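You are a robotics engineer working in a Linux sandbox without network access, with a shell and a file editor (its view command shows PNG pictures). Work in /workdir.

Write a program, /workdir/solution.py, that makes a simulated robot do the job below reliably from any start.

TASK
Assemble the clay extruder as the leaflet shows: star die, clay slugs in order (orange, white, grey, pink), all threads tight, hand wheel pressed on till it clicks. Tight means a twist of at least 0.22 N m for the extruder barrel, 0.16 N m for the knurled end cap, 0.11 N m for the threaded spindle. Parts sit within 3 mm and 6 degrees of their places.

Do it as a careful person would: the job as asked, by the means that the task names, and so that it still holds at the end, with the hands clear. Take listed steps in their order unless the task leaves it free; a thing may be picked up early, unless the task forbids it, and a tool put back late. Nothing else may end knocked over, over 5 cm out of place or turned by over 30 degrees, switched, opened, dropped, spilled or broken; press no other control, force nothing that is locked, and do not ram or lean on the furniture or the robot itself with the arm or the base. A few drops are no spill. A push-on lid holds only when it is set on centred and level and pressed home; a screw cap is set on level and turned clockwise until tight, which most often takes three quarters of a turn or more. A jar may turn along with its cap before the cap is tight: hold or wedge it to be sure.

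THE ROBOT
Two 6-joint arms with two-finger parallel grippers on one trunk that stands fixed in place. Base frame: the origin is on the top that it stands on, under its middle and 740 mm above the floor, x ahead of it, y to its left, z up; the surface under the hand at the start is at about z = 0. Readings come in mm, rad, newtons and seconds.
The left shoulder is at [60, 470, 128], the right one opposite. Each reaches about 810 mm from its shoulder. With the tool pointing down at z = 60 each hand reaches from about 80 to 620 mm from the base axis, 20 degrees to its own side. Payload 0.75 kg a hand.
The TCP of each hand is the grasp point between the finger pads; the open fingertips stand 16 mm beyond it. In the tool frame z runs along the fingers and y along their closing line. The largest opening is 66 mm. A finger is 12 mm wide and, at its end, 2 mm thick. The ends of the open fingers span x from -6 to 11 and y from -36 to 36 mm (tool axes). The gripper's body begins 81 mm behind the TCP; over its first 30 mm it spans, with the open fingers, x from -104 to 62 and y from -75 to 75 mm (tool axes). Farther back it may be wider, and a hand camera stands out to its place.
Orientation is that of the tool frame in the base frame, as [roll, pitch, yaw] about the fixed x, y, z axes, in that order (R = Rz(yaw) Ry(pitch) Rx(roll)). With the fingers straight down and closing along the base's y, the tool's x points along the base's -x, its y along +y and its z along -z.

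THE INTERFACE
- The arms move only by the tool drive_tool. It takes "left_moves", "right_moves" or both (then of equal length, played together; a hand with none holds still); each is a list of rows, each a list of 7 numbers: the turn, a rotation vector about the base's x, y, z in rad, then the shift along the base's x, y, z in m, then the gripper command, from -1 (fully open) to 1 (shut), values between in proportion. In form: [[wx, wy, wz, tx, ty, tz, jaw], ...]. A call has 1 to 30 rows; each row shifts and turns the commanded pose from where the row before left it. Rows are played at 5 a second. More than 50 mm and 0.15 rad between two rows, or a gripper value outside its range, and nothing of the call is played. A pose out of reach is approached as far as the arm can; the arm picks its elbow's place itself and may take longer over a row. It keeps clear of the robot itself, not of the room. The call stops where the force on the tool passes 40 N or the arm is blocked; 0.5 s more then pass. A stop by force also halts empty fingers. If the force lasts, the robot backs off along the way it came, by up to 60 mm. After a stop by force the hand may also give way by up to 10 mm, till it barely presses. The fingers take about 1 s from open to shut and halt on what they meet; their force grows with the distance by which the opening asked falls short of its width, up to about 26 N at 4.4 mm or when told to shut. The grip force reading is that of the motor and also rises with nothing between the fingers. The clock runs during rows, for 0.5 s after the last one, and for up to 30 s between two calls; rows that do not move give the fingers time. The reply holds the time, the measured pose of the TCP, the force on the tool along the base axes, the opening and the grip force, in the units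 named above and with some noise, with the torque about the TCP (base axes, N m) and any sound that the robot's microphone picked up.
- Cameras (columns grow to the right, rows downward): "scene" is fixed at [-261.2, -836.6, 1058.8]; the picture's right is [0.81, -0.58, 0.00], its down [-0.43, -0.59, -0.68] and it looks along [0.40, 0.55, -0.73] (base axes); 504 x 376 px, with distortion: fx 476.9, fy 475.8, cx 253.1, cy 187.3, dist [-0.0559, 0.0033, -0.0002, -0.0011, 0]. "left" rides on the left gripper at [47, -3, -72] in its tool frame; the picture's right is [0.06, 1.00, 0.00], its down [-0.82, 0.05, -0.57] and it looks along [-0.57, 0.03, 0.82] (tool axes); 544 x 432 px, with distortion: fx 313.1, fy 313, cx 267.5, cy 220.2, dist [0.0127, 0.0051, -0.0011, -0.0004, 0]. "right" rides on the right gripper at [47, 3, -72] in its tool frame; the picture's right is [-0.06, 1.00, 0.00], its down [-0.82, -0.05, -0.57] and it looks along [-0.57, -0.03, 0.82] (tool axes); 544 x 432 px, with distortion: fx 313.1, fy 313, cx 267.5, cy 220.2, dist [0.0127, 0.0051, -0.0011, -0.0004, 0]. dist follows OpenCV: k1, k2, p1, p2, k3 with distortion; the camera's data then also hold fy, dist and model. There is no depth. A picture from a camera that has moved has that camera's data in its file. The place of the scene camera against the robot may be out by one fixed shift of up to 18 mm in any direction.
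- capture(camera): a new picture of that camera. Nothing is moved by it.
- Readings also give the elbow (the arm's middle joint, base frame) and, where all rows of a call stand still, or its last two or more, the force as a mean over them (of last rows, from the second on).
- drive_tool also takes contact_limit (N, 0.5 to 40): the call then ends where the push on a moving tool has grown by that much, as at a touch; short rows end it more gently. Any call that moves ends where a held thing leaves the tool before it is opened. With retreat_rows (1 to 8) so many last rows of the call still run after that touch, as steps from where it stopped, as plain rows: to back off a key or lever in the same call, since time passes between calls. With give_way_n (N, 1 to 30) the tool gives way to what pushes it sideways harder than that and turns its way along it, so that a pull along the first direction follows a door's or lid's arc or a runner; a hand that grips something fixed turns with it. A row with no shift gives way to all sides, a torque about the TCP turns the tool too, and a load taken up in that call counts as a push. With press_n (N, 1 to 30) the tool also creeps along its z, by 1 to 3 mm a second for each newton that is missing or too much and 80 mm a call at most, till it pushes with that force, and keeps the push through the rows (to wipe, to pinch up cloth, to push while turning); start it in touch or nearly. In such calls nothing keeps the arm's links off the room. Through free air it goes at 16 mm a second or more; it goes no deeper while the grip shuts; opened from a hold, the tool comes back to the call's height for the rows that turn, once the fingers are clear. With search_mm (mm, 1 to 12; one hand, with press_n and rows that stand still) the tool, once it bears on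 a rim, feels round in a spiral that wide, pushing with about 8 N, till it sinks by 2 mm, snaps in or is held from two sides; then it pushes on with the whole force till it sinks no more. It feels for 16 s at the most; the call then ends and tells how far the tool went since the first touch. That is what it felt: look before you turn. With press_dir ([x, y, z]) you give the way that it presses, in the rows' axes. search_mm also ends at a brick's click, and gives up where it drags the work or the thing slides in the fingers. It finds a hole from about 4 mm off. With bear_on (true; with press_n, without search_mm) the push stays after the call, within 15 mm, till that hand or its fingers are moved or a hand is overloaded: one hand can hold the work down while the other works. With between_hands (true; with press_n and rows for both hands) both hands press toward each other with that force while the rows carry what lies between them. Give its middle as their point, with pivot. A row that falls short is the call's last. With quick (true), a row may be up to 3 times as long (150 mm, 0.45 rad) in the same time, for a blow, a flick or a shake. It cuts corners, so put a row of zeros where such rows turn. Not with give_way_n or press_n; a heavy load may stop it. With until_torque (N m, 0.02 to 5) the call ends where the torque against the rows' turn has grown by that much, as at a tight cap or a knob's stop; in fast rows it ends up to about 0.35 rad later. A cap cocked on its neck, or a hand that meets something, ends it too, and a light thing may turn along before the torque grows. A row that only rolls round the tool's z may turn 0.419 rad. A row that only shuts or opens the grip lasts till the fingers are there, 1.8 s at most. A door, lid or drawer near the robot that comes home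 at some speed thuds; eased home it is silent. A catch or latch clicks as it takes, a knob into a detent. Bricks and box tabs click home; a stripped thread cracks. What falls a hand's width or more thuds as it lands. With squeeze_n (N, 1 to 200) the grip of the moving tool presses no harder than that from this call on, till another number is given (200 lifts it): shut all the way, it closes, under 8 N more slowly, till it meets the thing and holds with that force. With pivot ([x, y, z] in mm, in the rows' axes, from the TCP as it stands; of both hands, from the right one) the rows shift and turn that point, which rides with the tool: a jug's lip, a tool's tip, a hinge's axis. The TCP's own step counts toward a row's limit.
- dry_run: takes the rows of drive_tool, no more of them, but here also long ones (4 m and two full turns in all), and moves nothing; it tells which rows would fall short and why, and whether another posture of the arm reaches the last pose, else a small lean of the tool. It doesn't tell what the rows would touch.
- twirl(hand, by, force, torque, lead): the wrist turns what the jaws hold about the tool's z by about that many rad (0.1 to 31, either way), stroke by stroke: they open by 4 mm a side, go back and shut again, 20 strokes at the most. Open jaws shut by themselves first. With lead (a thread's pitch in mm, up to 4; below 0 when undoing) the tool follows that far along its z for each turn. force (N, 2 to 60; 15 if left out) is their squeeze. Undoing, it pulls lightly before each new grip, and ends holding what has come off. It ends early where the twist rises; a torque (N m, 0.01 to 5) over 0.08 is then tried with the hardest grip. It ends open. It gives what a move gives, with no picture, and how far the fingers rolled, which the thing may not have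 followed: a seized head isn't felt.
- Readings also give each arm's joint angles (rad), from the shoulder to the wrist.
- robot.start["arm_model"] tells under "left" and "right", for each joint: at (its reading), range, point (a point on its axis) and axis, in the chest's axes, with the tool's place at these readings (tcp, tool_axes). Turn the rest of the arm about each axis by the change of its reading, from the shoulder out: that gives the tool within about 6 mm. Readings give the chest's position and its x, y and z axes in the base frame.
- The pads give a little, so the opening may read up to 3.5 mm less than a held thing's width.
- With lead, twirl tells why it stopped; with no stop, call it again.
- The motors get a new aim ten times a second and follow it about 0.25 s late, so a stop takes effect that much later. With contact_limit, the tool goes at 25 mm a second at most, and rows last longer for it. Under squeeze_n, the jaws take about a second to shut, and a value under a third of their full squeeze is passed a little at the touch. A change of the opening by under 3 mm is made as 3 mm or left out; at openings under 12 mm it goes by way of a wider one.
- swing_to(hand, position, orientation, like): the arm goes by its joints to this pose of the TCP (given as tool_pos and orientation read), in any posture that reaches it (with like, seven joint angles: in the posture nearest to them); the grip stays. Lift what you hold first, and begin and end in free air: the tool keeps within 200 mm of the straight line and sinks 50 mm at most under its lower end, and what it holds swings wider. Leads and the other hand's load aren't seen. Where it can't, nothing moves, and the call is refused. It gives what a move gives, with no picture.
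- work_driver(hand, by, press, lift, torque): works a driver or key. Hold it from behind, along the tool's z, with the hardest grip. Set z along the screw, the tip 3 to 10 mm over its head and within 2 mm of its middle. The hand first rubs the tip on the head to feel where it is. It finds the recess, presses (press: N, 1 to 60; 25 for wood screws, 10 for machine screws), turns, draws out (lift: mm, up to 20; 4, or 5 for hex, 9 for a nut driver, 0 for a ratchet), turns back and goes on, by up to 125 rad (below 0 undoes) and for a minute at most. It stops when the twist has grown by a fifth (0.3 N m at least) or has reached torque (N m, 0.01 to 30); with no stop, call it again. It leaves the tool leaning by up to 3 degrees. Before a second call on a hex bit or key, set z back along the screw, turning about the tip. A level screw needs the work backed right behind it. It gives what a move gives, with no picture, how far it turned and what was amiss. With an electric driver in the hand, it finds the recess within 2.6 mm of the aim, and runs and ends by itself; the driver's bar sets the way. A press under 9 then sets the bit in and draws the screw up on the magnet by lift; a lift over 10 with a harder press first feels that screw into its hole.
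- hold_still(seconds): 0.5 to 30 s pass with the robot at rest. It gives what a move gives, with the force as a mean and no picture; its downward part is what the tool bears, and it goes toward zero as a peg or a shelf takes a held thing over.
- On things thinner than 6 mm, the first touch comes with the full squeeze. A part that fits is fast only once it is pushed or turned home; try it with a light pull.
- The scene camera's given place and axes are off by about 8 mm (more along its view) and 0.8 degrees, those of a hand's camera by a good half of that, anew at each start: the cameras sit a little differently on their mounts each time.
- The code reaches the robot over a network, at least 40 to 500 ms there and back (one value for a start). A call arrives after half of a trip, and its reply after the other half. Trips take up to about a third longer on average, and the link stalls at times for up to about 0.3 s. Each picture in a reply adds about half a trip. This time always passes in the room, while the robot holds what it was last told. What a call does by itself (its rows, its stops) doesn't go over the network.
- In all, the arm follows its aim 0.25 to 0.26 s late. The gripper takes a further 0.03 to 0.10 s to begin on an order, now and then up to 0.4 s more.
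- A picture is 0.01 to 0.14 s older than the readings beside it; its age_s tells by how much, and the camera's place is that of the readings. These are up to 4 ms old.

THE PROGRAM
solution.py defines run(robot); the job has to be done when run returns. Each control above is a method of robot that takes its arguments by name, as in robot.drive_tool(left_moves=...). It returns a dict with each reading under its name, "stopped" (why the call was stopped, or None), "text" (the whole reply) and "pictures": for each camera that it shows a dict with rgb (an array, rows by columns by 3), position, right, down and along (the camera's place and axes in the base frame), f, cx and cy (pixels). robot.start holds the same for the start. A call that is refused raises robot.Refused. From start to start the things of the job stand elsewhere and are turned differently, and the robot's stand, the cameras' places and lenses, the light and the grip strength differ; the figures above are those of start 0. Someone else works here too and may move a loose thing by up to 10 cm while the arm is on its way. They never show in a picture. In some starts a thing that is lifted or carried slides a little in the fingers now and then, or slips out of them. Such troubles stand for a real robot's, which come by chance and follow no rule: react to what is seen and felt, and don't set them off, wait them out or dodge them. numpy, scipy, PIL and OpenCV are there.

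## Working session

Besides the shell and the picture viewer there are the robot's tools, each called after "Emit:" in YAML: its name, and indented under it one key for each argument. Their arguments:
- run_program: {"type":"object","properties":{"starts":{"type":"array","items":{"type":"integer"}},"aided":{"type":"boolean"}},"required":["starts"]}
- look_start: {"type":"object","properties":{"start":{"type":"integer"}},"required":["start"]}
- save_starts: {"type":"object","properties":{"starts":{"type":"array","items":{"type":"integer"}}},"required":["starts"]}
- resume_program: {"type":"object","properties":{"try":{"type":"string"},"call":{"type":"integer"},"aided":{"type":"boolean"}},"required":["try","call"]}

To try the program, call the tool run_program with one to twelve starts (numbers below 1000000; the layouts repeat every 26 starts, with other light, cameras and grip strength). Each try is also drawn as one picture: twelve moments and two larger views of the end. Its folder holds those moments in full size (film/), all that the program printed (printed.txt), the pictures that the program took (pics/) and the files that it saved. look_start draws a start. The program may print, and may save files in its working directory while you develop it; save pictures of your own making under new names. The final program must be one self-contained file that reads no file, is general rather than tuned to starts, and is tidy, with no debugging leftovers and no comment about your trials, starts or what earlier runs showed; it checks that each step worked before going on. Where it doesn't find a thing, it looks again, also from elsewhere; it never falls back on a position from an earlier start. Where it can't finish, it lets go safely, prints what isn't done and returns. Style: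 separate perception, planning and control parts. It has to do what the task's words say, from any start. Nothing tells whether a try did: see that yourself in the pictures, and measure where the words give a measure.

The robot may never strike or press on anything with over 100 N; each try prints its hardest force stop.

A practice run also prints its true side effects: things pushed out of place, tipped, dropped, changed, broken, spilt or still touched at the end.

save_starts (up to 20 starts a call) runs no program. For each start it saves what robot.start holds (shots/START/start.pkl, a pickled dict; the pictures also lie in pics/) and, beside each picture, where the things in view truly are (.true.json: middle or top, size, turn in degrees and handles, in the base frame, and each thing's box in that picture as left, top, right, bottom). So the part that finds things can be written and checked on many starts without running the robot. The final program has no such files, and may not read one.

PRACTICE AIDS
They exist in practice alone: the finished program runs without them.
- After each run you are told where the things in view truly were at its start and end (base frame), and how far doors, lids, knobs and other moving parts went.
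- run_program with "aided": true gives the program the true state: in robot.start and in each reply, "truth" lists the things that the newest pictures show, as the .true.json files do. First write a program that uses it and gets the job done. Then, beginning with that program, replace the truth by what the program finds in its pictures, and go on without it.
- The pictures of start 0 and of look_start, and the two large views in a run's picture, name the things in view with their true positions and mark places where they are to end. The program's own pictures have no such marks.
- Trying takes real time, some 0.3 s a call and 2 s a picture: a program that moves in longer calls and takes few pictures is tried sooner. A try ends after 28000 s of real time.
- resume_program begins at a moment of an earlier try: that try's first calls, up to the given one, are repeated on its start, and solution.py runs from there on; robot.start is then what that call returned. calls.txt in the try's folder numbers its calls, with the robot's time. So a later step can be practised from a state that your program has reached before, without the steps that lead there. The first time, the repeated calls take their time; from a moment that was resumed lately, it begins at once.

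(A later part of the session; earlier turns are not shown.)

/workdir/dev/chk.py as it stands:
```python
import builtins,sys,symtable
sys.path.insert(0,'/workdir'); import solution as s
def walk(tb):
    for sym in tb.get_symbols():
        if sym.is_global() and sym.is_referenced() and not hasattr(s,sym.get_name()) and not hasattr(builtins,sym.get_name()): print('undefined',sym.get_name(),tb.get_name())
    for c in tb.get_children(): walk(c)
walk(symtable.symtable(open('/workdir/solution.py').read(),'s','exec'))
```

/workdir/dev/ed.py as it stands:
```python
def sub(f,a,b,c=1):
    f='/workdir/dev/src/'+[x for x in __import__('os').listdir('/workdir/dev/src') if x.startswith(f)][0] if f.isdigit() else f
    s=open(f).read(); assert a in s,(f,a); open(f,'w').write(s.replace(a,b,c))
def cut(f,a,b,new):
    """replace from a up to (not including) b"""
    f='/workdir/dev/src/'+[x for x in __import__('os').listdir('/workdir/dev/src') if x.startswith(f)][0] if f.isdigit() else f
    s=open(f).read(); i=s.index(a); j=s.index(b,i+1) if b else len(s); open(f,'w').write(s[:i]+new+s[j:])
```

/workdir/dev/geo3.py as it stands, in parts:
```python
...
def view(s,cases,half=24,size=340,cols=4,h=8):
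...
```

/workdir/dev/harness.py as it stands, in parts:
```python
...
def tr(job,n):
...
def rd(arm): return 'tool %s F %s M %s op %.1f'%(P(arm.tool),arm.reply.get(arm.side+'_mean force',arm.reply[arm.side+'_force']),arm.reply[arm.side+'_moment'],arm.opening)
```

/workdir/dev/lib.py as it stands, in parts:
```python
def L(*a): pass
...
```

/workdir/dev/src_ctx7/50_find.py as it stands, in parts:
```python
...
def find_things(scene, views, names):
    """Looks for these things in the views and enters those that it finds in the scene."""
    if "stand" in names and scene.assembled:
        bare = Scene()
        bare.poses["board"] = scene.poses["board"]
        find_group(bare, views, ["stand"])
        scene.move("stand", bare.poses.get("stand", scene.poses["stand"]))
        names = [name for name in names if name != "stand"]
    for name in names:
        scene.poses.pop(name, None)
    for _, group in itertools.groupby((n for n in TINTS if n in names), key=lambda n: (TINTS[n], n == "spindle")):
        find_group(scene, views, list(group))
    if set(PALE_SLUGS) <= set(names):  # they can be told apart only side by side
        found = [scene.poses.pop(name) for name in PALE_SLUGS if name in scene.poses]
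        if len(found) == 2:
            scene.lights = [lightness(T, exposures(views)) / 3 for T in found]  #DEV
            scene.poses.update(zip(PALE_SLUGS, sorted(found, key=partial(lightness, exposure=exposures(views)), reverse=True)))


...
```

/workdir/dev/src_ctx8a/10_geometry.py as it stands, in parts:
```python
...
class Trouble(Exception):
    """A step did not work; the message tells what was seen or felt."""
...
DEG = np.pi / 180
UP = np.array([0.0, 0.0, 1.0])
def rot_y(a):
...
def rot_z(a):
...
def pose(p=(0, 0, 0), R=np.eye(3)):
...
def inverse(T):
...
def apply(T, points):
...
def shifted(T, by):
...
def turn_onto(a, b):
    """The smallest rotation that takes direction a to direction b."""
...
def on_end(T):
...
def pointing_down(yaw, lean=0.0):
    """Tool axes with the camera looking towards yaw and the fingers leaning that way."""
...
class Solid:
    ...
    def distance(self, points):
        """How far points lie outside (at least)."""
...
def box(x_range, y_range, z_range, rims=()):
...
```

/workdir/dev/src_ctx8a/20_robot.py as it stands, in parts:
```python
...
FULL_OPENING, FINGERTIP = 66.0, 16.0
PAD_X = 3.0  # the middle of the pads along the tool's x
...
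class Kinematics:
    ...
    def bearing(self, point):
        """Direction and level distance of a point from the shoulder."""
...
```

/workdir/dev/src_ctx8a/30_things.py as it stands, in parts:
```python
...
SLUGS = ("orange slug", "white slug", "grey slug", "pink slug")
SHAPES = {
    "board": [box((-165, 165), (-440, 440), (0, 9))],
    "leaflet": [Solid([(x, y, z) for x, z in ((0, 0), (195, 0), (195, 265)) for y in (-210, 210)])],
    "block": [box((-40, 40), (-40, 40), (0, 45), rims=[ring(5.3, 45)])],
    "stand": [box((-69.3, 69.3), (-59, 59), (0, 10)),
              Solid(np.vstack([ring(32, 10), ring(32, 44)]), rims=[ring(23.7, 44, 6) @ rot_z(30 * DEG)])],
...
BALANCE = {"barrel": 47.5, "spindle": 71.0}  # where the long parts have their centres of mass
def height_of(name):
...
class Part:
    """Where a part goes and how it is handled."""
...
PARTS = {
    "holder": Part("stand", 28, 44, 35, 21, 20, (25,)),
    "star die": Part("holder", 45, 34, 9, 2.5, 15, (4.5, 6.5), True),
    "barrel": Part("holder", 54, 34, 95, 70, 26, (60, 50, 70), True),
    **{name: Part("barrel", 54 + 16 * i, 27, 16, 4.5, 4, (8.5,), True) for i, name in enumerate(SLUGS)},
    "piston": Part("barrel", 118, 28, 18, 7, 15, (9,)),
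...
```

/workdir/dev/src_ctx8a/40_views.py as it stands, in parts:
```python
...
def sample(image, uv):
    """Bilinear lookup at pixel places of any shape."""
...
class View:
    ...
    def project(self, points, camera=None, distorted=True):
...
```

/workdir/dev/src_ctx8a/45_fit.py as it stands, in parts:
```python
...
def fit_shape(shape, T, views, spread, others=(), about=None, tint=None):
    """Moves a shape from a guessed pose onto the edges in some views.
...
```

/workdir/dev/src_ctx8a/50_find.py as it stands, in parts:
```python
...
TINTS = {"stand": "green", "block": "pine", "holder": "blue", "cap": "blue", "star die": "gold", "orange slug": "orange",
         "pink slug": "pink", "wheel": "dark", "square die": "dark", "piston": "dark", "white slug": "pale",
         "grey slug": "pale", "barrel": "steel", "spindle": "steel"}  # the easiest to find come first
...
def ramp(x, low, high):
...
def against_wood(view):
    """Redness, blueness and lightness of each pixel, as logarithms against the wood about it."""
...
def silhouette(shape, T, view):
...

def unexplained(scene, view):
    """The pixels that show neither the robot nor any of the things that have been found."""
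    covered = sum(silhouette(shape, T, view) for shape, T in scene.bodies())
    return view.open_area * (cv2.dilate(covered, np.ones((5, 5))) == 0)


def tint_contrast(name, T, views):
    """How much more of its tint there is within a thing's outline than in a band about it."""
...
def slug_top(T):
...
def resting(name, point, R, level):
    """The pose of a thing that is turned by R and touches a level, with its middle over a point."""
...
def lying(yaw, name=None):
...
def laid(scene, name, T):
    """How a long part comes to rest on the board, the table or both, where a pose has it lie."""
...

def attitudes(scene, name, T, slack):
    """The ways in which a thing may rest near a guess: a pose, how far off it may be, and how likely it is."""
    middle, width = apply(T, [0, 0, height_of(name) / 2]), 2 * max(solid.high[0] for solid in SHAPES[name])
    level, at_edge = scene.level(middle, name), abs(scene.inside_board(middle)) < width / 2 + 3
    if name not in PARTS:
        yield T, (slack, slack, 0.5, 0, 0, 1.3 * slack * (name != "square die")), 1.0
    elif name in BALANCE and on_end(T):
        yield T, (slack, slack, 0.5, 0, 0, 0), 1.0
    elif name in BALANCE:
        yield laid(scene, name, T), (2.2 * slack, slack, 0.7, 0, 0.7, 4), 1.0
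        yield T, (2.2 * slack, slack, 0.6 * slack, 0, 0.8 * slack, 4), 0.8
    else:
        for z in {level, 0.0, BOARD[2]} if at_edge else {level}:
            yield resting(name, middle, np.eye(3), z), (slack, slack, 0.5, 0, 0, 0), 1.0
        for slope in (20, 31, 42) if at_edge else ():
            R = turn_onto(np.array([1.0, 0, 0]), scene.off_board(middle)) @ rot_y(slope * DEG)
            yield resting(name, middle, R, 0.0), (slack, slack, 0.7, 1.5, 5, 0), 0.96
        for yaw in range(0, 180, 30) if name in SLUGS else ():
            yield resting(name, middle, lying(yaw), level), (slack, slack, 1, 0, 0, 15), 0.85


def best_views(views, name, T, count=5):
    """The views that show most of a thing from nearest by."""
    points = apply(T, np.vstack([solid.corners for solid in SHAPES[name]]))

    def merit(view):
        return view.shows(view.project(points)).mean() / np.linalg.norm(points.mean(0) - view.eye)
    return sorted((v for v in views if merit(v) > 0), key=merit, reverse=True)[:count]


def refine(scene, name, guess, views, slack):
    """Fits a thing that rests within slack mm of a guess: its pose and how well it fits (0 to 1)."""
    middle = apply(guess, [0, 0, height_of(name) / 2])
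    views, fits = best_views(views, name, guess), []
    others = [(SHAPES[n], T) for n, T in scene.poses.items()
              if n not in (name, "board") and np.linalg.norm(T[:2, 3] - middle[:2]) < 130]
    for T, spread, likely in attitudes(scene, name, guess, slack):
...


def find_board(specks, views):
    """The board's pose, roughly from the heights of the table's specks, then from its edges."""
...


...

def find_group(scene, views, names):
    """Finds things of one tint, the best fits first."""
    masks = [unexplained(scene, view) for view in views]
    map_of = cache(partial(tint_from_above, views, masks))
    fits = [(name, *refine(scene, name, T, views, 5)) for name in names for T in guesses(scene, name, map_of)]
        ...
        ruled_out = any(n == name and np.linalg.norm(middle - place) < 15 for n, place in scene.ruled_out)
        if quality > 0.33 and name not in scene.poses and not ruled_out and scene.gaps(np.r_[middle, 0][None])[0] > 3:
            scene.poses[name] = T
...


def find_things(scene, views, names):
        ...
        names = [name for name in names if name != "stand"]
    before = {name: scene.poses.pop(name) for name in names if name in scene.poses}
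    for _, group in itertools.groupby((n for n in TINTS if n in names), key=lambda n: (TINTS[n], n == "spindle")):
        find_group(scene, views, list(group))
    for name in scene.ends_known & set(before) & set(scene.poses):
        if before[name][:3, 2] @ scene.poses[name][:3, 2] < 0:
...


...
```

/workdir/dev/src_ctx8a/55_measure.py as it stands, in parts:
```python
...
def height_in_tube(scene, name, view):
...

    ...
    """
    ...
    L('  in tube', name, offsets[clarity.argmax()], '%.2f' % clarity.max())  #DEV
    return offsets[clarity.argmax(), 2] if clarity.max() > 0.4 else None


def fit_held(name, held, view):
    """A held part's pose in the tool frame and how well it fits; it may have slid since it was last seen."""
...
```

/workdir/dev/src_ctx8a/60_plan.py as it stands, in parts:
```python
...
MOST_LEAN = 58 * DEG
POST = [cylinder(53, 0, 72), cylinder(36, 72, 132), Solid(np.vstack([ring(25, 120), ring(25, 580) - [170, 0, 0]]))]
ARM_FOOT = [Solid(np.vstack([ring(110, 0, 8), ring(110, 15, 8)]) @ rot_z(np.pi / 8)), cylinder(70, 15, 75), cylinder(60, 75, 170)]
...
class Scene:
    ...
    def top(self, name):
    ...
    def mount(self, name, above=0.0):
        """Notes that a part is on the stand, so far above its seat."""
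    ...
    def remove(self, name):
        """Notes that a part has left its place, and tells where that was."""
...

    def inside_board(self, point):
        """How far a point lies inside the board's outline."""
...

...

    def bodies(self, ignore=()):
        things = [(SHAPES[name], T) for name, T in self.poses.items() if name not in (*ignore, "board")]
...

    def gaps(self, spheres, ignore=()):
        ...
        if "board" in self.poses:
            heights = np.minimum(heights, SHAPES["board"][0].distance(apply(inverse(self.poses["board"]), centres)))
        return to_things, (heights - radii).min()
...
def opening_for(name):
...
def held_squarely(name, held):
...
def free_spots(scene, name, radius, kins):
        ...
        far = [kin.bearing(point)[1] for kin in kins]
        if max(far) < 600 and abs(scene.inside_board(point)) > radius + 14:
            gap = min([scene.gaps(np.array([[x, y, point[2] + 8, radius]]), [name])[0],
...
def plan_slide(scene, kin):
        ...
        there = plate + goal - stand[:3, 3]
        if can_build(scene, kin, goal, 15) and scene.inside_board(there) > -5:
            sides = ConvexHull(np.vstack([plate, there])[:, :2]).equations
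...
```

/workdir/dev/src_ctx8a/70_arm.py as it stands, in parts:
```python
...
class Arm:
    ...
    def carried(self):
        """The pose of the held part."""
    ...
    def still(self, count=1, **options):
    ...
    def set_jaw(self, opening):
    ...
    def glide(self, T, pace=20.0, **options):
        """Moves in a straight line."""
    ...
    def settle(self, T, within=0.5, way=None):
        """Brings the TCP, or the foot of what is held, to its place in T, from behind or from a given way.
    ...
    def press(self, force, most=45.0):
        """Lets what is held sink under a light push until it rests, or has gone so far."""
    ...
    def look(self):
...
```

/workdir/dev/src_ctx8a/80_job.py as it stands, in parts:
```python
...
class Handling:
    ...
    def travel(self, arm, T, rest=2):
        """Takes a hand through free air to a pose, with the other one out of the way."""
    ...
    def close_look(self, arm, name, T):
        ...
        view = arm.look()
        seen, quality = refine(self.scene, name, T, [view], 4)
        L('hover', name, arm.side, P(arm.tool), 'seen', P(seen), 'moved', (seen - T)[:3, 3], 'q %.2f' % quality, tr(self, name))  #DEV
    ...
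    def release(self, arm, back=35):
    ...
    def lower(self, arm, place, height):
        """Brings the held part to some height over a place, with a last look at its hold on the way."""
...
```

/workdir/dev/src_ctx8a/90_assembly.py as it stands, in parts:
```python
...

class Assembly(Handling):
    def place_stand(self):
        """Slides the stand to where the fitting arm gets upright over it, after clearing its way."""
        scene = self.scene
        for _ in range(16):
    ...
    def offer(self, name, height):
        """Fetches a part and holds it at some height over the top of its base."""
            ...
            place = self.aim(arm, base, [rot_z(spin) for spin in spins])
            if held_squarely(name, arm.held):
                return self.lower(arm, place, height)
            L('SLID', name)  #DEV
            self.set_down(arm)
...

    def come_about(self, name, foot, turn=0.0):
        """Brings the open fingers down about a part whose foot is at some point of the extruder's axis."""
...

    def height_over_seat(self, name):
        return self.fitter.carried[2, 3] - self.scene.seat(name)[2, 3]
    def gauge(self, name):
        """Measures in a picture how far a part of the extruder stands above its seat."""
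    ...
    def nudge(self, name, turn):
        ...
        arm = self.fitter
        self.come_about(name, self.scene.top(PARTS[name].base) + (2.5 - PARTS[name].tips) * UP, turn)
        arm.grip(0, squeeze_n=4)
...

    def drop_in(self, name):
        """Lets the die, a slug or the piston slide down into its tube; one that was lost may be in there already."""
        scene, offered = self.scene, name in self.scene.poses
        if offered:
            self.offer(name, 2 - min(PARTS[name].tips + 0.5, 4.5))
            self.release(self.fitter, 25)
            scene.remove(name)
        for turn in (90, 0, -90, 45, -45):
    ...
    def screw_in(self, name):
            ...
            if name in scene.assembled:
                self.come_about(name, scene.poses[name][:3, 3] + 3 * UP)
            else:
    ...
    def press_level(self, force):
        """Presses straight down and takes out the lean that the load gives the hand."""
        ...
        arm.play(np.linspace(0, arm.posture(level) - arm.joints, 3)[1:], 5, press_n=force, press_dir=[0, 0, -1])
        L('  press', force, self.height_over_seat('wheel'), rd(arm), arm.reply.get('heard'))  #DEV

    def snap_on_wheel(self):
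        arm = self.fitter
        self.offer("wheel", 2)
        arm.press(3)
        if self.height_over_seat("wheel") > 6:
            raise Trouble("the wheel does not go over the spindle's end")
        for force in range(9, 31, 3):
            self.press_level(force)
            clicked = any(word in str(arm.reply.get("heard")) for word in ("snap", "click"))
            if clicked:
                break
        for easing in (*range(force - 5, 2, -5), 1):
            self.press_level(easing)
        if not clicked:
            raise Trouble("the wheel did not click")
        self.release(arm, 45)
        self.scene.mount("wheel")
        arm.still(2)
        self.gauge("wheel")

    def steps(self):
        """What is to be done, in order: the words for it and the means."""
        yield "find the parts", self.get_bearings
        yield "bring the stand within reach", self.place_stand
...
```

```bash
cd /workdir/dev; cat > e_tmp.py <<'E'
from ed import *
cut('60','    def inside_board(self, point):','    def bodies(self','''    def inside(self, under, point):
        """How far a point lies inside the outline of the board, the block or the stand's plate."""
        return float((SHAPES[under][0].high[:2] - np.abs(apply(inverse(self.poses[under]), point)[..., :2])).min())

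    def way_off(self, under, point):
        """The level direction that leads over the nearest edge of the board or the stand's plate."""
        local = apply(inverse(self.poses[under]), point)[:2]
        axis = (SHAPES[under][0].high[:2] - np.abs(local)).argmin()
        return self.poses[under][:3, axis] * np.sign(local[axis])

    def level(self, point, name=None):
        """The height at which a thing rests over a point."""
        for under in ("stand", "block", "board") if name in PARTS else ("board",):
            if under in self.poses and self.inside(under, point) > 0:
                return self.poses[under][2, 3] + SHAPES[under][0].high[2]
        return 0.0

''')
sub('60','abs(scene.inside_board(point))','abs(scene.inside("board", point))')
sub('60','scene.inside_board(there)','scene.inside("board", there)',2)
sub('60','SHAPES["board"][0].distance(apply','WIDE_BOARD.distance(apply')
sub('60','POST = [','WIDE_BOARD = box((-169, 169), (-444, 444), (0, 9))  # the board with a margin for the fingers\nPOST = [')
cut('50','def attitudes(','def best_views','''def attitudes(scene, name, T, slack):
    """The ways in which a thing may rest near a guess: a pose, how far off it may be, and how likely it is."""
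    middle, width = apply(T, [0, 0, height_of(name) / 2]), 2 * max(solid.high[0] for solid in SHAPES[name])
    level = scene.level(middle, name)
    if name not in PARTS:
        yield T, (slack, slack, 0.5, 0, 0, 1.3 * slack * (name != "square die")), 1.0
    elif name in BALANCE and on_end(T):
        yield T, (slack, slack, 0.5, 0, 0, 0), 1.0
    elif name in BALANCE:
        yield laid(scene, name, T), (2.2 * slack, slack, 0.7, 0, 0.7, 4), 1.0
        for rise, likely in ((0, 0.8), (9, 0.7)):
            yield shifted(T, rise * UP), (2.2 * slack, slack, 0.7 * slack, 0, slack, 4), likely
    else:
        yield resting(name, middle, np.eye(3), level), (slack, slack, 0.5, 0, 0, 0), 1.0
        for under in ("board", "stand"):
            if under in scene.poses and abs(scene.inside(under, middle)) < width / 2 + 3:
                low = scene.poses[under][2, 3]
                other = low if level > low + 3 else low + SHAPES[under][0].high[2]
                yield resting(name, middle, np.eye(3), other), (slack, slack, 0.5, 0, 0, 0), 1.0
                for slope in (20, 31, 42):
                    R = turn_onto(np.array([1.0, 0, 0]), scene.way_off(under, middle)) @ rot_y(slope * DEG)
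                    yield resting(name, middle, R, low), (slack, slack, 0.7, 1.5, 5, 0), 0.96
        for yaw in range(0, 180, 30) if name in (*SLUGS, "piston", "cap", "holder") else ():
            yield resting(name, middle, lying(yaw), level), (slack, slack, 1, 0, 0, 15), 0.85 if name in SLUGS else 0.7


''')
cut('50','def refine(','def find_board','''def refine(scene, name, guess, views, slack, known=False):
    """Fits a thing that rests within slack mm of a guess, whose tilt may be known: its pose and how well it fits."""
    middle = apply(guess, [0, 0, height_of(name) / 2])
    views, fits = best_views(views, name, guess), []
    others = [(SHAPES[n], T) for n, T in scene.poses.items()
              if n not in (name, "board") and np.linalg.norm(T[:2, 3] - middle[:2]) < 130]
    ways = list(attitudes(scene, name, guess, slack))
    if known:
        ways = [(guess, (*ways[0][1][:3], 0, 0, 4), 1.0)] + [(T, spread, 0.8 * likely) for T, spread, likely in ways]
    for T, spread, likely in ways:
        about = pose(apply(T, [0, 0, height_of(name) / 2]), rot_z(math.atan2(T[1, 2], T[0, 2])))
        T, support = fit_shape(SHAPES[name], T, views, spread, others, about, TINTS[name])
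        fits.append((support * likely, len(fits), T))
    support, _, T = max(fits)
    return T, support * float(ramp(tint_contrast(name, T, views), 0.0, 0.45))


''')
sub('50','''def unexplained(scene, view):
    """The pixels that show neither the robot nor any of the things that have been found."""
    covered = sum(silhouette(shape, T, view) for shape, T in scene.bodies())''','''def unexplained(scene, view, ignore=()):
    """The pixels that show neither the robot nor any of the things that have been found."""
    covered = sum(silhouette(shape, T, view) for shape, T in scene.bodies(ignore))''')
sub('50','masks = [unexplained(scene, view) for view in views]\n    map_of','masks = [unexplained(scene, view, ["stand"]) for view in views]  # a part may lie on its plate\n    map_of')
sub('50','before = {name: scene.poses.pop(name) for','before = {name: scene.remove(name) for')
sub('80','refine(self.scene, name, T, [view], 4)','refine(self.scene, name, T, [view], 4, known=True)')
sub('30','Part("holder", 45, 34, 9, 2.5, 15,','Part("holder", 45, 34, 9, 4.5, 15,')
sub('55','clarity.max() > 0.4','clarity.max() > 0.55')
sub('55','def fit_held(','''def shade_in_hand(T, view):
    """How light a held slug is against the table, as a logarithm."""
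    return float(np.median(sample(against_wood(view), view.project(slug_top(T)))[:, 2]))


def fit_held(''')
sub('90','''class Assembly(Handling):
''','''class Assembly(Handling):
    grey_below = -0.1  # a pale slug that is darker than this in the hand is the grey one

''')
sub('90','''            if held_squarely(name, arm.held):
                return self.lower(arm, place, height)
''','''            if name == "white slug":
                self.make_sure_of_white()
            if arm.load == name and held_squarely(name, arm.held):
                return self.lower(arm, place, height)
''')
sub('90','''    def come_about(''','''    def make_sure_of_white(self):
        """Swaps the names of the pale slugs if the one that was taken for white proves grey in the open light."""
        arm, scene = self.fitter, self.scene
        shade = shade_in_hand(arm.carried, arm.look())
        L('  shade %.2f' % shade)  #DEV
        if shade < self.grey_below and "grey slug" in scene.poses:
            self.grey_below = shade - 0.03
            scene.poses["white slug"], arm.load = scene.remove("grey slug"), "grey slug"

    def come_about(''')
sub('90','''        if offered:
            self.offer(name, 2 - min(PARTS[name].tips + 0.5, 4.5))
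            self.release(self.fitter, 25)
''','''        if offered:
            self.put_in_mouth(name)
            self.release(self.fitter, 25)
''')
sub('90','''    def drop_in(''','''    def put_in_mouth(self, name):
        """Holds a part in the mouth of its tube. The die is eased past the chamfer, on which it would tip."""
        arm, is_die = self.fitter, name == "star die"
        self.offer(name, 1 if is_die else -2.5)
        if is_die:
            arm.press(2)
            L('  die in by', (self.scene.top("holder") - arm.carried[:3, 3])[2], rd(arm))  #DEV
            if arm.carried[2, 3] > self.scene.top("holder")[2] - 1.5:
                raise Trouble("the star die does not go into the holder")

    def drop_in(''')
cut('90','    def snap_on_wheel(','    def steps(','''    def snap_on_wheel(self):
        """Presses the wheel on harder and harder until it clicks. One that was lost may sit on the spindle."""
        arm, scene = self.fitter, self.scene
        if "wheel" not in scene.poses:
            scene.mount("wheel", 4)
        self.offer("wheel", 2)
        arm.press(3)
        if self.height_over_seat("wheel") > 6:
            raise Trouble("the wheel does not go over the spindle's end")
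        for force in range(9, 31, 3):
            self.press_level(force)
            clicked = any(word in str(arm.reply.get("heard")) for word in ("snap", "click"))
            if clicked:
                break
        for easing in (*range(force - 5, 2, -5), 1):
            self.press_level(easing)
        self.release(arm, 45)
        scene.mount("wheel", 0 if clicked else 2)
        arm.still(2)
        if not clicked and self.gauge("wheel") > 1.5:
            raise Trouble("the wheel did not click")

''')
E
python3 e_tmp.py; python3 build.py dev; python3 chk.py; grep -h "press \|rests\|gauge wheel" ../runs/040_start13/log.txt | tail -14 | cut -c1-150; time python3 td.py 040_start8/w040 040_start8/w041 040_start8/w042 040_start21/w02 040_start*/w001
```

```text
undefined x top
undefined z top
undefined y top
undefined i top
undefined name top
undefined self top
undefined name top
  rests 6.715688931142552 tool [ 278.7 -128.6  153.8] tilt 0.8 yaw -120.3 F [-1.0, -0.04, 4.44] M [0.11, 0.0, 0.03] op 33.6
  rests 4.316871613687567 tool [ 278.2 -129.5  175. ] tilt 0.7 yaw -120.2 F [-0.24, 0.23, 4.9] M [0.1, 0.13, 0.02] op 43.2
  rests 19.317849453700944 tool [ 277.3 -130.5  260. ] tilt 0.5 yaw -119.6 F [1.54, 3.17, 4.96] M [0.03, 0.1, 0.03] op 27.0
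  press 9 0.3644284070024071 tool [ 277.7 -132.   261.4] tilt 1.3 yaw -120.9 F [1.26, 2.35, 9.46] M [0.0, 0.05, 0.02] op 52.2 None
  press 12 0.2887235566750519 tool [ 277.7 -132.2  261.3] tilt 1.2 yaw -121.0 F [0.64, 1.36, 12.08] M [-0.1, 0.11, 0.02] op 52.2 None
  press 15 0.18949796904354343 tool [ 276.9 -133.2  261.2] tilt 0.3 yaw -121.1 F [0.18, 0.64, 15.75] M [-0.02, 0.04, 0.01] op 52.2 None
  press 18 -0.11465546874325128 tool [ 277.9 -132.4  260.9] tilt 0.5 yaw -121.1 F [0.97, 1.91, 18.7] M [0.01, 0.1, 0.05] op 52.2 None
  press 21 -9.03845998269793 tool [ 278.7 -132.3  251.9] tilt 0.1 yaw -121.2 F [1.06, 2.76, 18.37] M [-0.03, 0.09, 0.12] op 51.6 snap
  press 16 -9.43775896252285 tool [ 278.6 -132.4  251.5] tilt 0.2 yaw -121.2 F [0.99, 2.61, 17.79] M [0.04, 0.05, 0.12] op 51.3 None
  press 11 -9.744112026055092 tool [ 277.7 -133.8  251.2] tilt 1.1 yaw -121.2 F [-0.22, -0.08, 13.03] M [0.06, 0.05, 0.14] op 51.3 None
  press 6 -9.745254418721089 tool [ 277.9 -133.6  251.2] tilt 1.1 yaw -121.2 F [0.38, 0.77, 7.75] M [0.1, -0.08, 0.13] op 51.3 None
  press 1 -9.82983841831475 tool [ 277.8 -133.6  251.1] tilt 0.9 yaw -121.3 F [0.51, 0.45, 3.16] M [0.07, -0.08, 0.12] op 51.3 None
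  gauge wheel [ 0.58  0.31 -0.71] was 0.0 0.92 T[277, -132, 252] y-104 t0 [242, 261]
DONE press the hand wheel on
040_8/w040_recover 13s !!orange slug q0.59 [ 1.  0. -1.] t29/38 RIVALS stand 0.56 board, holder 0.91 [75. 88. 18.], star die 0.94 [159.  86.  14.], barrel 0.65 [397.  56.  26.], white slug 0.38 [114.  86.  15.], grey slug 0.38 [114.  86.  15.], spindle 0.37 [ 169. -106.   30.], [0.27] c0
040_8/w041 13s !!orange slug q0.58 [ 1.  0. -2.] t23/38 RIVALS stand 0.56 board, holder 0.91 [75. 88. 18.], star die 0.94 [159.  86.  14.], barrel 0.65 [397.  56.  26.], white slug 0.4 [167. -75.  34.], grey slug 0.4 [167. -75.  34.], [0.32] c63
040_8/w042 12s !!orange slug q0.61 [-0.  1. -6.] t0/38 RIVALS stand 0.56 board, holder 0.91 [75. 88. 18.], star die 0.94 [159.  86.  14.], barrel 0.65 [397.  56.  26.], white slug 0.38 [114.  86.  15.], grey slug 0.38 [114.  86.  15.], [0.4] c34
040_21/w021_recover 11s  RIVALS stand 0.58 board, holder 0.85 [289. 172.  27.], orange slug 0.84 [258. -60.  17.], white slug 0.75 [ 221. -172.   17.], grey slug 0.75 [ 221. -172.   17.], spindle 0.4 [ 290. -170.   26.], [0.27] c0
040_21/w024_recover 12s  RIVALS stand 0.58 board, holder 0.85 [289. 172.  27.], orange slug 0.84 [258. -60.  17.], white slug 0.75 [ 221. -172.   17.], grey slug 0.75 [ 221. -172.   17.], spindle 0.43 [ 292. -170.   31.], [0.27] c38
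040_21/w027_recover 11s  RIVALS stand 0.58 board, holder 0.85 [289. 172.  27.], orange slug 0.84 [258. -60.  17.], white slug 0.75 [ 221. -172.   17.], grey slug 0.75 [ 221. -172.   17.], spindle 0.37 [ 291. -170.   31.], [0.4] c0
040_13/w001 12s  RIVALS spindle 0.36 [303. -34.  26.], [0.35] c57
040_15/w001 13s !!spindle q0.50 [-32. 332.   5.] t90/83 RIVALS white slug 0.4 [332.  18.  23.], grey slug 0.4 [332.  18.  23.], spindle 0.5 board, [0.24] c34
040_16/w001 13s !!spindle q0.55 [-112.  572.    9.] t84/83 RIVALS spindle 0.55 [369. 211.  29.], [0.29] c31
040_18/w001 13s  RIVALS spindle 0.36 [407. -25.  25.], [0.3] c49
040_20/w001 13s  RIVALS spindle 0.37 [305. -17.  27.], [0.17] c34
040_21/w001 12s  RIVALS spindle 0.51 [361. -27.  29.], [0.32] c37
040_3/w001 12s  RIVALS spindle 0.38 [301. -20.  25.], [0.22] c19
040_8/w001 12s !!orange slug q0.60 [ 1. -0. -1.] t28/38 [0.27] c59
real	2m26.794s
user	4m42.426s
sys	0m5.505s
```

```bash
cd /workdir/dev; cat > e_tmp.py <<'E'
from ed import *
sub('50','''        for rise, likely in ((0, 0.8), (9, 0.7)):
            yield shifted(T, rise * UP), (2.2 * slack, slack, 0.7 * slack, 0, slack, 4), likely
''','''        yield T, (2.2 * slack, slack, 0.6 * slack, 0, 0.8 * slack, 4), 0.8
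        if "stand" in scene.poses and scene.inside("stand", middle) > -40:
            yield shifted(T, 9 * UP), (2.2 * slack, slack, 0.8 * slack, 0, slack, 4), 0.8
''')
cut('50','def find_group(','    map_of = cache','''def find_group(scene, views, names, also_on=(), least=0.33):
    """Finds things of one tint, the best fits first, where nothing else is known to be."""
    masks = [unexplained(scene, view, also_on) for view in views]
''')
sub('50','if quality > 0.33 and name','if quality > least and name')
sub('50','''    for name in scene.ends_known & set(before)''','''    for name in names:
        if name in PARTS and name not in scene.poses and name != "spindle":  # the stand's label looks like the spindle
            find_group(scene, views, [name], also_on=["stand"], least=0.45)
    for name in scene.ends_known & set(before)''')
E
python3 e_tmp.py; python3 build.py dev; python3 td.py 040_start8/w04[012] 040_start1[56]/w001 | cut -c1-150; for r in ../runs/03[6-9]_start* ../runs/040_start*; do grep -q "press 9" $r/log.txt && echo $(basename $r) $(grep "  gripped" $r/log.txt | tail -1 | awk '{print $3}') $(grep "  press [0-9]" $r/log.txt | awk '{printf "%s:%.1f%s ", $2,$3,($NF=="None"?"":"*")}'); done
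```

```text
040_8/w040_recover 14s !!orange slug q0.59 [ 1.  0. -1.] t29/38 RIVALS stand 0.56 board, holder 0.91 [75. 88. 18.], star die 0.94 [159.  86.  14.], ba
040_8/w041 13s !!orange slug q0.58 [ 1.  0. -2.] t23/38 RIVALS stand 0.56 board, holder 0.91 [75. 88. 18.], star die 0.94 [159.  86.  14.], barrel 0.6
040_8/w042 13s !!orange slug q0.61 [-0.  1. -6.] t0/38 RIVALS stand 0.56 board, holder 0.91 [75. 88. 18.], star die 0.94 [159.  86.  14.], barrel 0.65
040_15/w001 12s  [0.24] c34
040_16/w001 9s  [0.29] c31
036_start0 26.4 9:1.5 12:1.3 15:1.7 18:1.5 21:0.5* 16:0.5 11:0.4 6:0.6 1:0.7
039_start6 26.1 9:1.4 12:1.2 15:1.2 18:1.0 21:0.3* 16:-0.0 11:0.0 6:-0.0 1:0.0
040_start13 22.5 9:0.4 12:0.3 15:0.2 18:-0.1 21:-9.0* 16:-9.4 11:-9.7 6:-9.7 1:-9.8
040_start15 22.7 9:1.0 12:1.0 15:0.9 18:-0.1* 13:-0.3 8:-0.3 3:-0.2 1:-0.4
040_start16 24.7 9:1.6 12:1.3 15:1.6 18:1.0 21:-0.6* 16:-2.4 11:-2.3 6:-2.3 1:-2.1
040_start18 25.4 9:0.8 12:0.7 15:0.8 18:0.4* 13:-0.2 8:-0.1 3:-0.2 1:-0.1
040_start20 24.8 9:1.9 12:1.8 15:1.8 18:0.9* 13:0.8 8:0.9 3:1.0 1:1.0
040_start21 24.5 9:-0.1 12:-0.2 15:-0.3 18:-1.4* 13:-1.8 8:-1.7 3:-2.0 1:-1.9
040_start3 24.4 9:-0.1 12:-0.4 15:-0.5 18:-0.7 21:-1.9* 16:-2.0 11:-1.9 6:-1.8 1:-1.7
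```

```bash
cd /workdir/dev; cat > e_tmp.py <<'E'
from ed import *
cut('90','    def come_about(','    def height_over_seat','''    def come_down(self, point, opening, turn=0.0):
        """Brings the fingertips down to a point of the extruder's axis."""
        arm = self.fitter
        tool = pose(point, pointing_down(arm.kin.bearing(point)[0] + turn)) @ pose([-PAD_X * (not opening), 0, -FINGERTIP])
        arm.set_jaw(opening)
        self.travel(arm, shifted(tool, 45 * UP))
        arm.glide(shifted(tool, 12 * UP))
        arm.settle(tool, within=0.8)

''')
sub('90','self.come_about(name, self.scene.top(PARTS[name].base) + (2.5 - PARTS[name].tips) * UP, turn)','self.come_down(self.scene.top(PARTS[name].base) + 2.5 * UP, opening_for(name), turn)')
sub('90','self.come_about(name, scene.poses[name][:3, 3] + 3 * UP)','self.come_down(scene.poses[name][:3, 3] + (PARTS[name].tips + 3) * UP, opening_for(name))')
sub('90',"L('  press', force, self.height_over_seat('wheel'), rd(arm)","L('  press', force, arm.tool[2, 3] - FINGERTIP - self.scene.top('wheel')[2], rd(arm)")
cut('90','    def snap_on_wheel(','    def steps(','''    def snap_on_wheel(self):
        """Sets the wheel on the spindle and presses on its hub until it clicks. One that was lost may sit there."""
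        arm, scene = self.fitter, self.scene
        if "wheel" in scene.poses and "wheel" not in scene.assembled:
            self.offer("wheel", 2)
            arm.press(3)
            if self.height_over_seat("wheel") > 6:
                raise Trouble("the wheel does not go over the spindle's end")
            self.release(arm, 45)
        scene.mount("wheel")
        self.come_down(scene.top("wheel") + 4 * UP, 0)
        arm.press(3, most=9)
        L('  on hub', arm.tool[2, 3] - FINGERTIP - scene.top('wheel')[2], rd(arm), tr(self, 'wheel'))  #DEV
        if arm.tool[2, 3] - FINGERTIP < scene.top("wheel")[2] - 4:
            scene.remove("wheel")
            raise Trouble("the wheel is not on the spindle")
        for force in range(9, 31, 3):
            self.press_level(force)
            clicked = any(word in str(arm.reply.get("heard")) for word in ("snap", "click"))
            if clicked:
                break
        for easing in (*range(force - 5, 2, -5), 1):
            self.press_level(easing)
        arm.glide(shifted(arm.tool, 45 * UP))
        if not clicked:
            raise Trouble("the wheel did not click")

''')
E
python3 e_tmp.py; grep -n "def pointing_down" -A5 src/10_geometry.py; grep CHECKPOINT ../runs/040_start13/log.txt | tail -2;  python3 build.py dev RESUME=040_start13/s12; python3 chk.py | grep -v " [xyzi] \| name \| self "
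```

```text
112:def pointing_down(yaw, lean=0.0):
113-    """Tool axes with the camera looking towards yaw and the fingers leaning that way."""
114-    return rot_z(yaw) @ rot_y(np.pi - lean)
115-
116-
117-
CHECKPOINT s12 call 628 t 1392.7 cpu 44 23:25:51
CHECKPOINT s13 call 682 t 1521.0 cpu 45 23:27:53
```

Emit:
resume_program:
  try: "040_start13"
  call: 628
  aided: true

```text
start 13: the program ran to its end; ended at 1512 s after 52 calls; force stops 1, the hardest at 42 N; side effects: none; picture: runs/044_start13/film.png
truly, at the start (base frame, mm): cast extruder stand middle [351.0, -50.0, 31.0], turned -90.0 degrees; six-sided die holder middle [291.0, 110.0, 27.0], turned -90.0 degrees; star die middle [159.0, 7.0, 5.0], turned -93.0 degrees; orange clay slug middle [112.0, -353.0, 8.0], turned -92.0 degrees; white clay slug middle [262.0, -233.0, 17.0], turned -166.0 degrees; grey clay slug middle [185.0, -338.0, 8.0], turned 99.0 degrees; pink clay slug middle [499.0, -116.0, 17.0], turned 25.0 degrees; extruder piston middle [356.0, -323.0, 18.0], turned 25.0 degrees; extruder barrel middle [471.0, -51.0, 26.0], turned -91.0 degrees; knurled end cap middle [433.0, -176.0, 21.0], turned 22.0 degrees; threaded spindle middle [508.0, -288.0, 20.0], turned -103.0 degrees; hand wheel middle [525.0, 223.0, 19.0], turned 22.0 degrees; square die middle [291.0, 275.0, 14.0], turned -90.0 degrees; terracotta pinch bowl middle [666.0, 453.0, 26.0], turned -90.0 degrees; spindle block middle [441.0, -320.0, 32.0], turned -90.0 degrees; extruder ware board middle [371.0, -50.0, 5.0], turned -90.0 degrees
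truly, at the end (base frame, mm): cast extruder stand middle [277.0, -132.0, 31.0], turned -91.0 degrees; six-sided die holder middle [277.0, -132.0, 55.0], turned -92.0 degrees; extruder barrel middle [277.0, -132.0, 110.0], turned -18.0 degrees; knurled end cap middle [277.0, -132.0, 159.0], turned 42.0 degrees; threaded spindle middle [277.0, -132.0, 200.0], turned 3.0 degrees; hand wheel middle [277.0, -132.0, 252.0], turned -99.0 degrees; spindle block middle [438.0, -321.0, 32.0], turned -90.0 degrees; square die middle [290.0, 274.0, 14.0], turned -90.0 degrees; sealed red paint pot middle [666.0, -477.0, 31.0], turned -78.0 degrees; terracotta pinch bowl middle [666.0, 453.0, 26.0], turned -90.0 degrees
The extruder is assembled.
```

```bash
cd /workdir/runs/044_start13; grep -v "^    " log.txt | tail -18 | cut -c1-200
```

```text
  in hand [ 1.4  0.1 18.5] tilt 0.8 yaw 179.9 [-0.   -0.01 -1.  ] 0.90 opening 52.8 at [148.8  -0.   39.7] tilt 1.2 yaw 81.0 T[149, -2, 48] y-77 t1 [38, 59]
  in hand [ 1.4  0.1 18.5] tilt 0.9 yaw 180.0 [-0.   -0.01 -1.  ] 0.88 opening 52.8 at [ 242.3 -100.6  284.6] tilt 0.5 yaw 60.1 T[240, -102, 294] y-98 t1 [284, 304]
  aim spindle [ 277.8 -130.1  147.4] tilt 0.0 yaw 89.7 moved [-0.42 -0.03  0.34] 0.62 T[277, -132, 200] y2 t0 [146, 254]
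  in hand [ 1.4  0.1 18.4] tilt 0.9 yaw 180.0 [-0.01 -0.01 -1.  ] 0.89 opening 52.8 at [ 277.4 -127.5  268. ] tilt 0.2 yaw 60.1 T[276, -129, 277] y-98 t1 [267, 287]
  lowered tool [ 277.7 -128.6  275.2] tilt 1.1 yaw -120.4 F [2.5, 4.0, 0.9] M [-0.08, 0.02, 0.03] op 52.5
  on hub -0.1480984688831768 tool [ 279.6 -128.6  277.9] tilt 0.8 yaw -122.5 F [1.41, 2.82, 4.92] M [0.0, 0.01, 0.0] op 0.0 T[277, -132, 253] y-99 t0 [243, 263]
  press 9 -0.06618799647873175 tool [ 279.6 -130.5  278. ] tilt 1.2 yaw -122.8 F [1.29, 2.63, 9.89] M [0.02, 0.05, 0.09] op 0.0 None
  press 12 -0.2941395470133443 tool [ 279.3 -131.6  277.7] tilt 0.7 yaw -123.1 F [0.29, 0.65, 13.24] M [-0.04, 0.07, 0.03] op 0.0 None
  press 15 -0.353994571594626 tool [ 279.2 -130.5  277.7] tilt 0.9 yaw -123.1 F [1.09, 2.0, 16.4] M [-0.07, 0.03, -0.06] op 0.0 None
  #672 HEARD snap
  press 18 -1.2964655447212863 tool [ 279.3 -131.5  276.7] tilt 0.5 yaw -123.2 F [0.62, 0.99, 18.68] M [-0.09, 0.06, 0.0] op 0.0 snap
  press 13 -1.3107549355443666 tool [ 279.  -132.1  276.7] tilt 0.7 yaw -123.2 F [-0.43, -0.07, 15.16] M [0.07, -0.05, 0.04] op 0.0 None
  press 8 -1.2187223314211337 tool [ 278.8 -131.7  276.8] tilt 1.2 yaw -123.2 F [-0.25, 0.02, 10.46] M [0.03, 0.01, -0.04] op 0.0 None
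  press 3 -1.1193558583517529 tool [ 279.4 -130.8  276.9] tilt 0.9 yaw -123.2 F [0.56, 1.22, 6.09] M [0.1, 0.01, 0.0] op 0.0 None
  press 1 -1.1073831098571532 tool [ 279.4 -130.6  276.9] tilt 0.6 yaw -123.1 F [0.56, 0.99, 4.28] M [0.03, 0.03, 0.02] op 0.0 None
CHECKPOINT s13 call 677 t 1506.5 cpu 3 00:30:01
DONE press the hand wheel on
END {'holder': ([277.0, -132.0, 55.0], 0), 'star die': ([277.0, -132.0, 58.0], 0), 'orange slug': ([278.0, -132.0, 71.0], 0), 'white slug': ([277.0, -131.0, 87.0], 0), 'grey slug': ([278.0, -132.0, 10
```

```bash
cd /workdir/dev; python3 build.py dev
```

```text
(no output)
```

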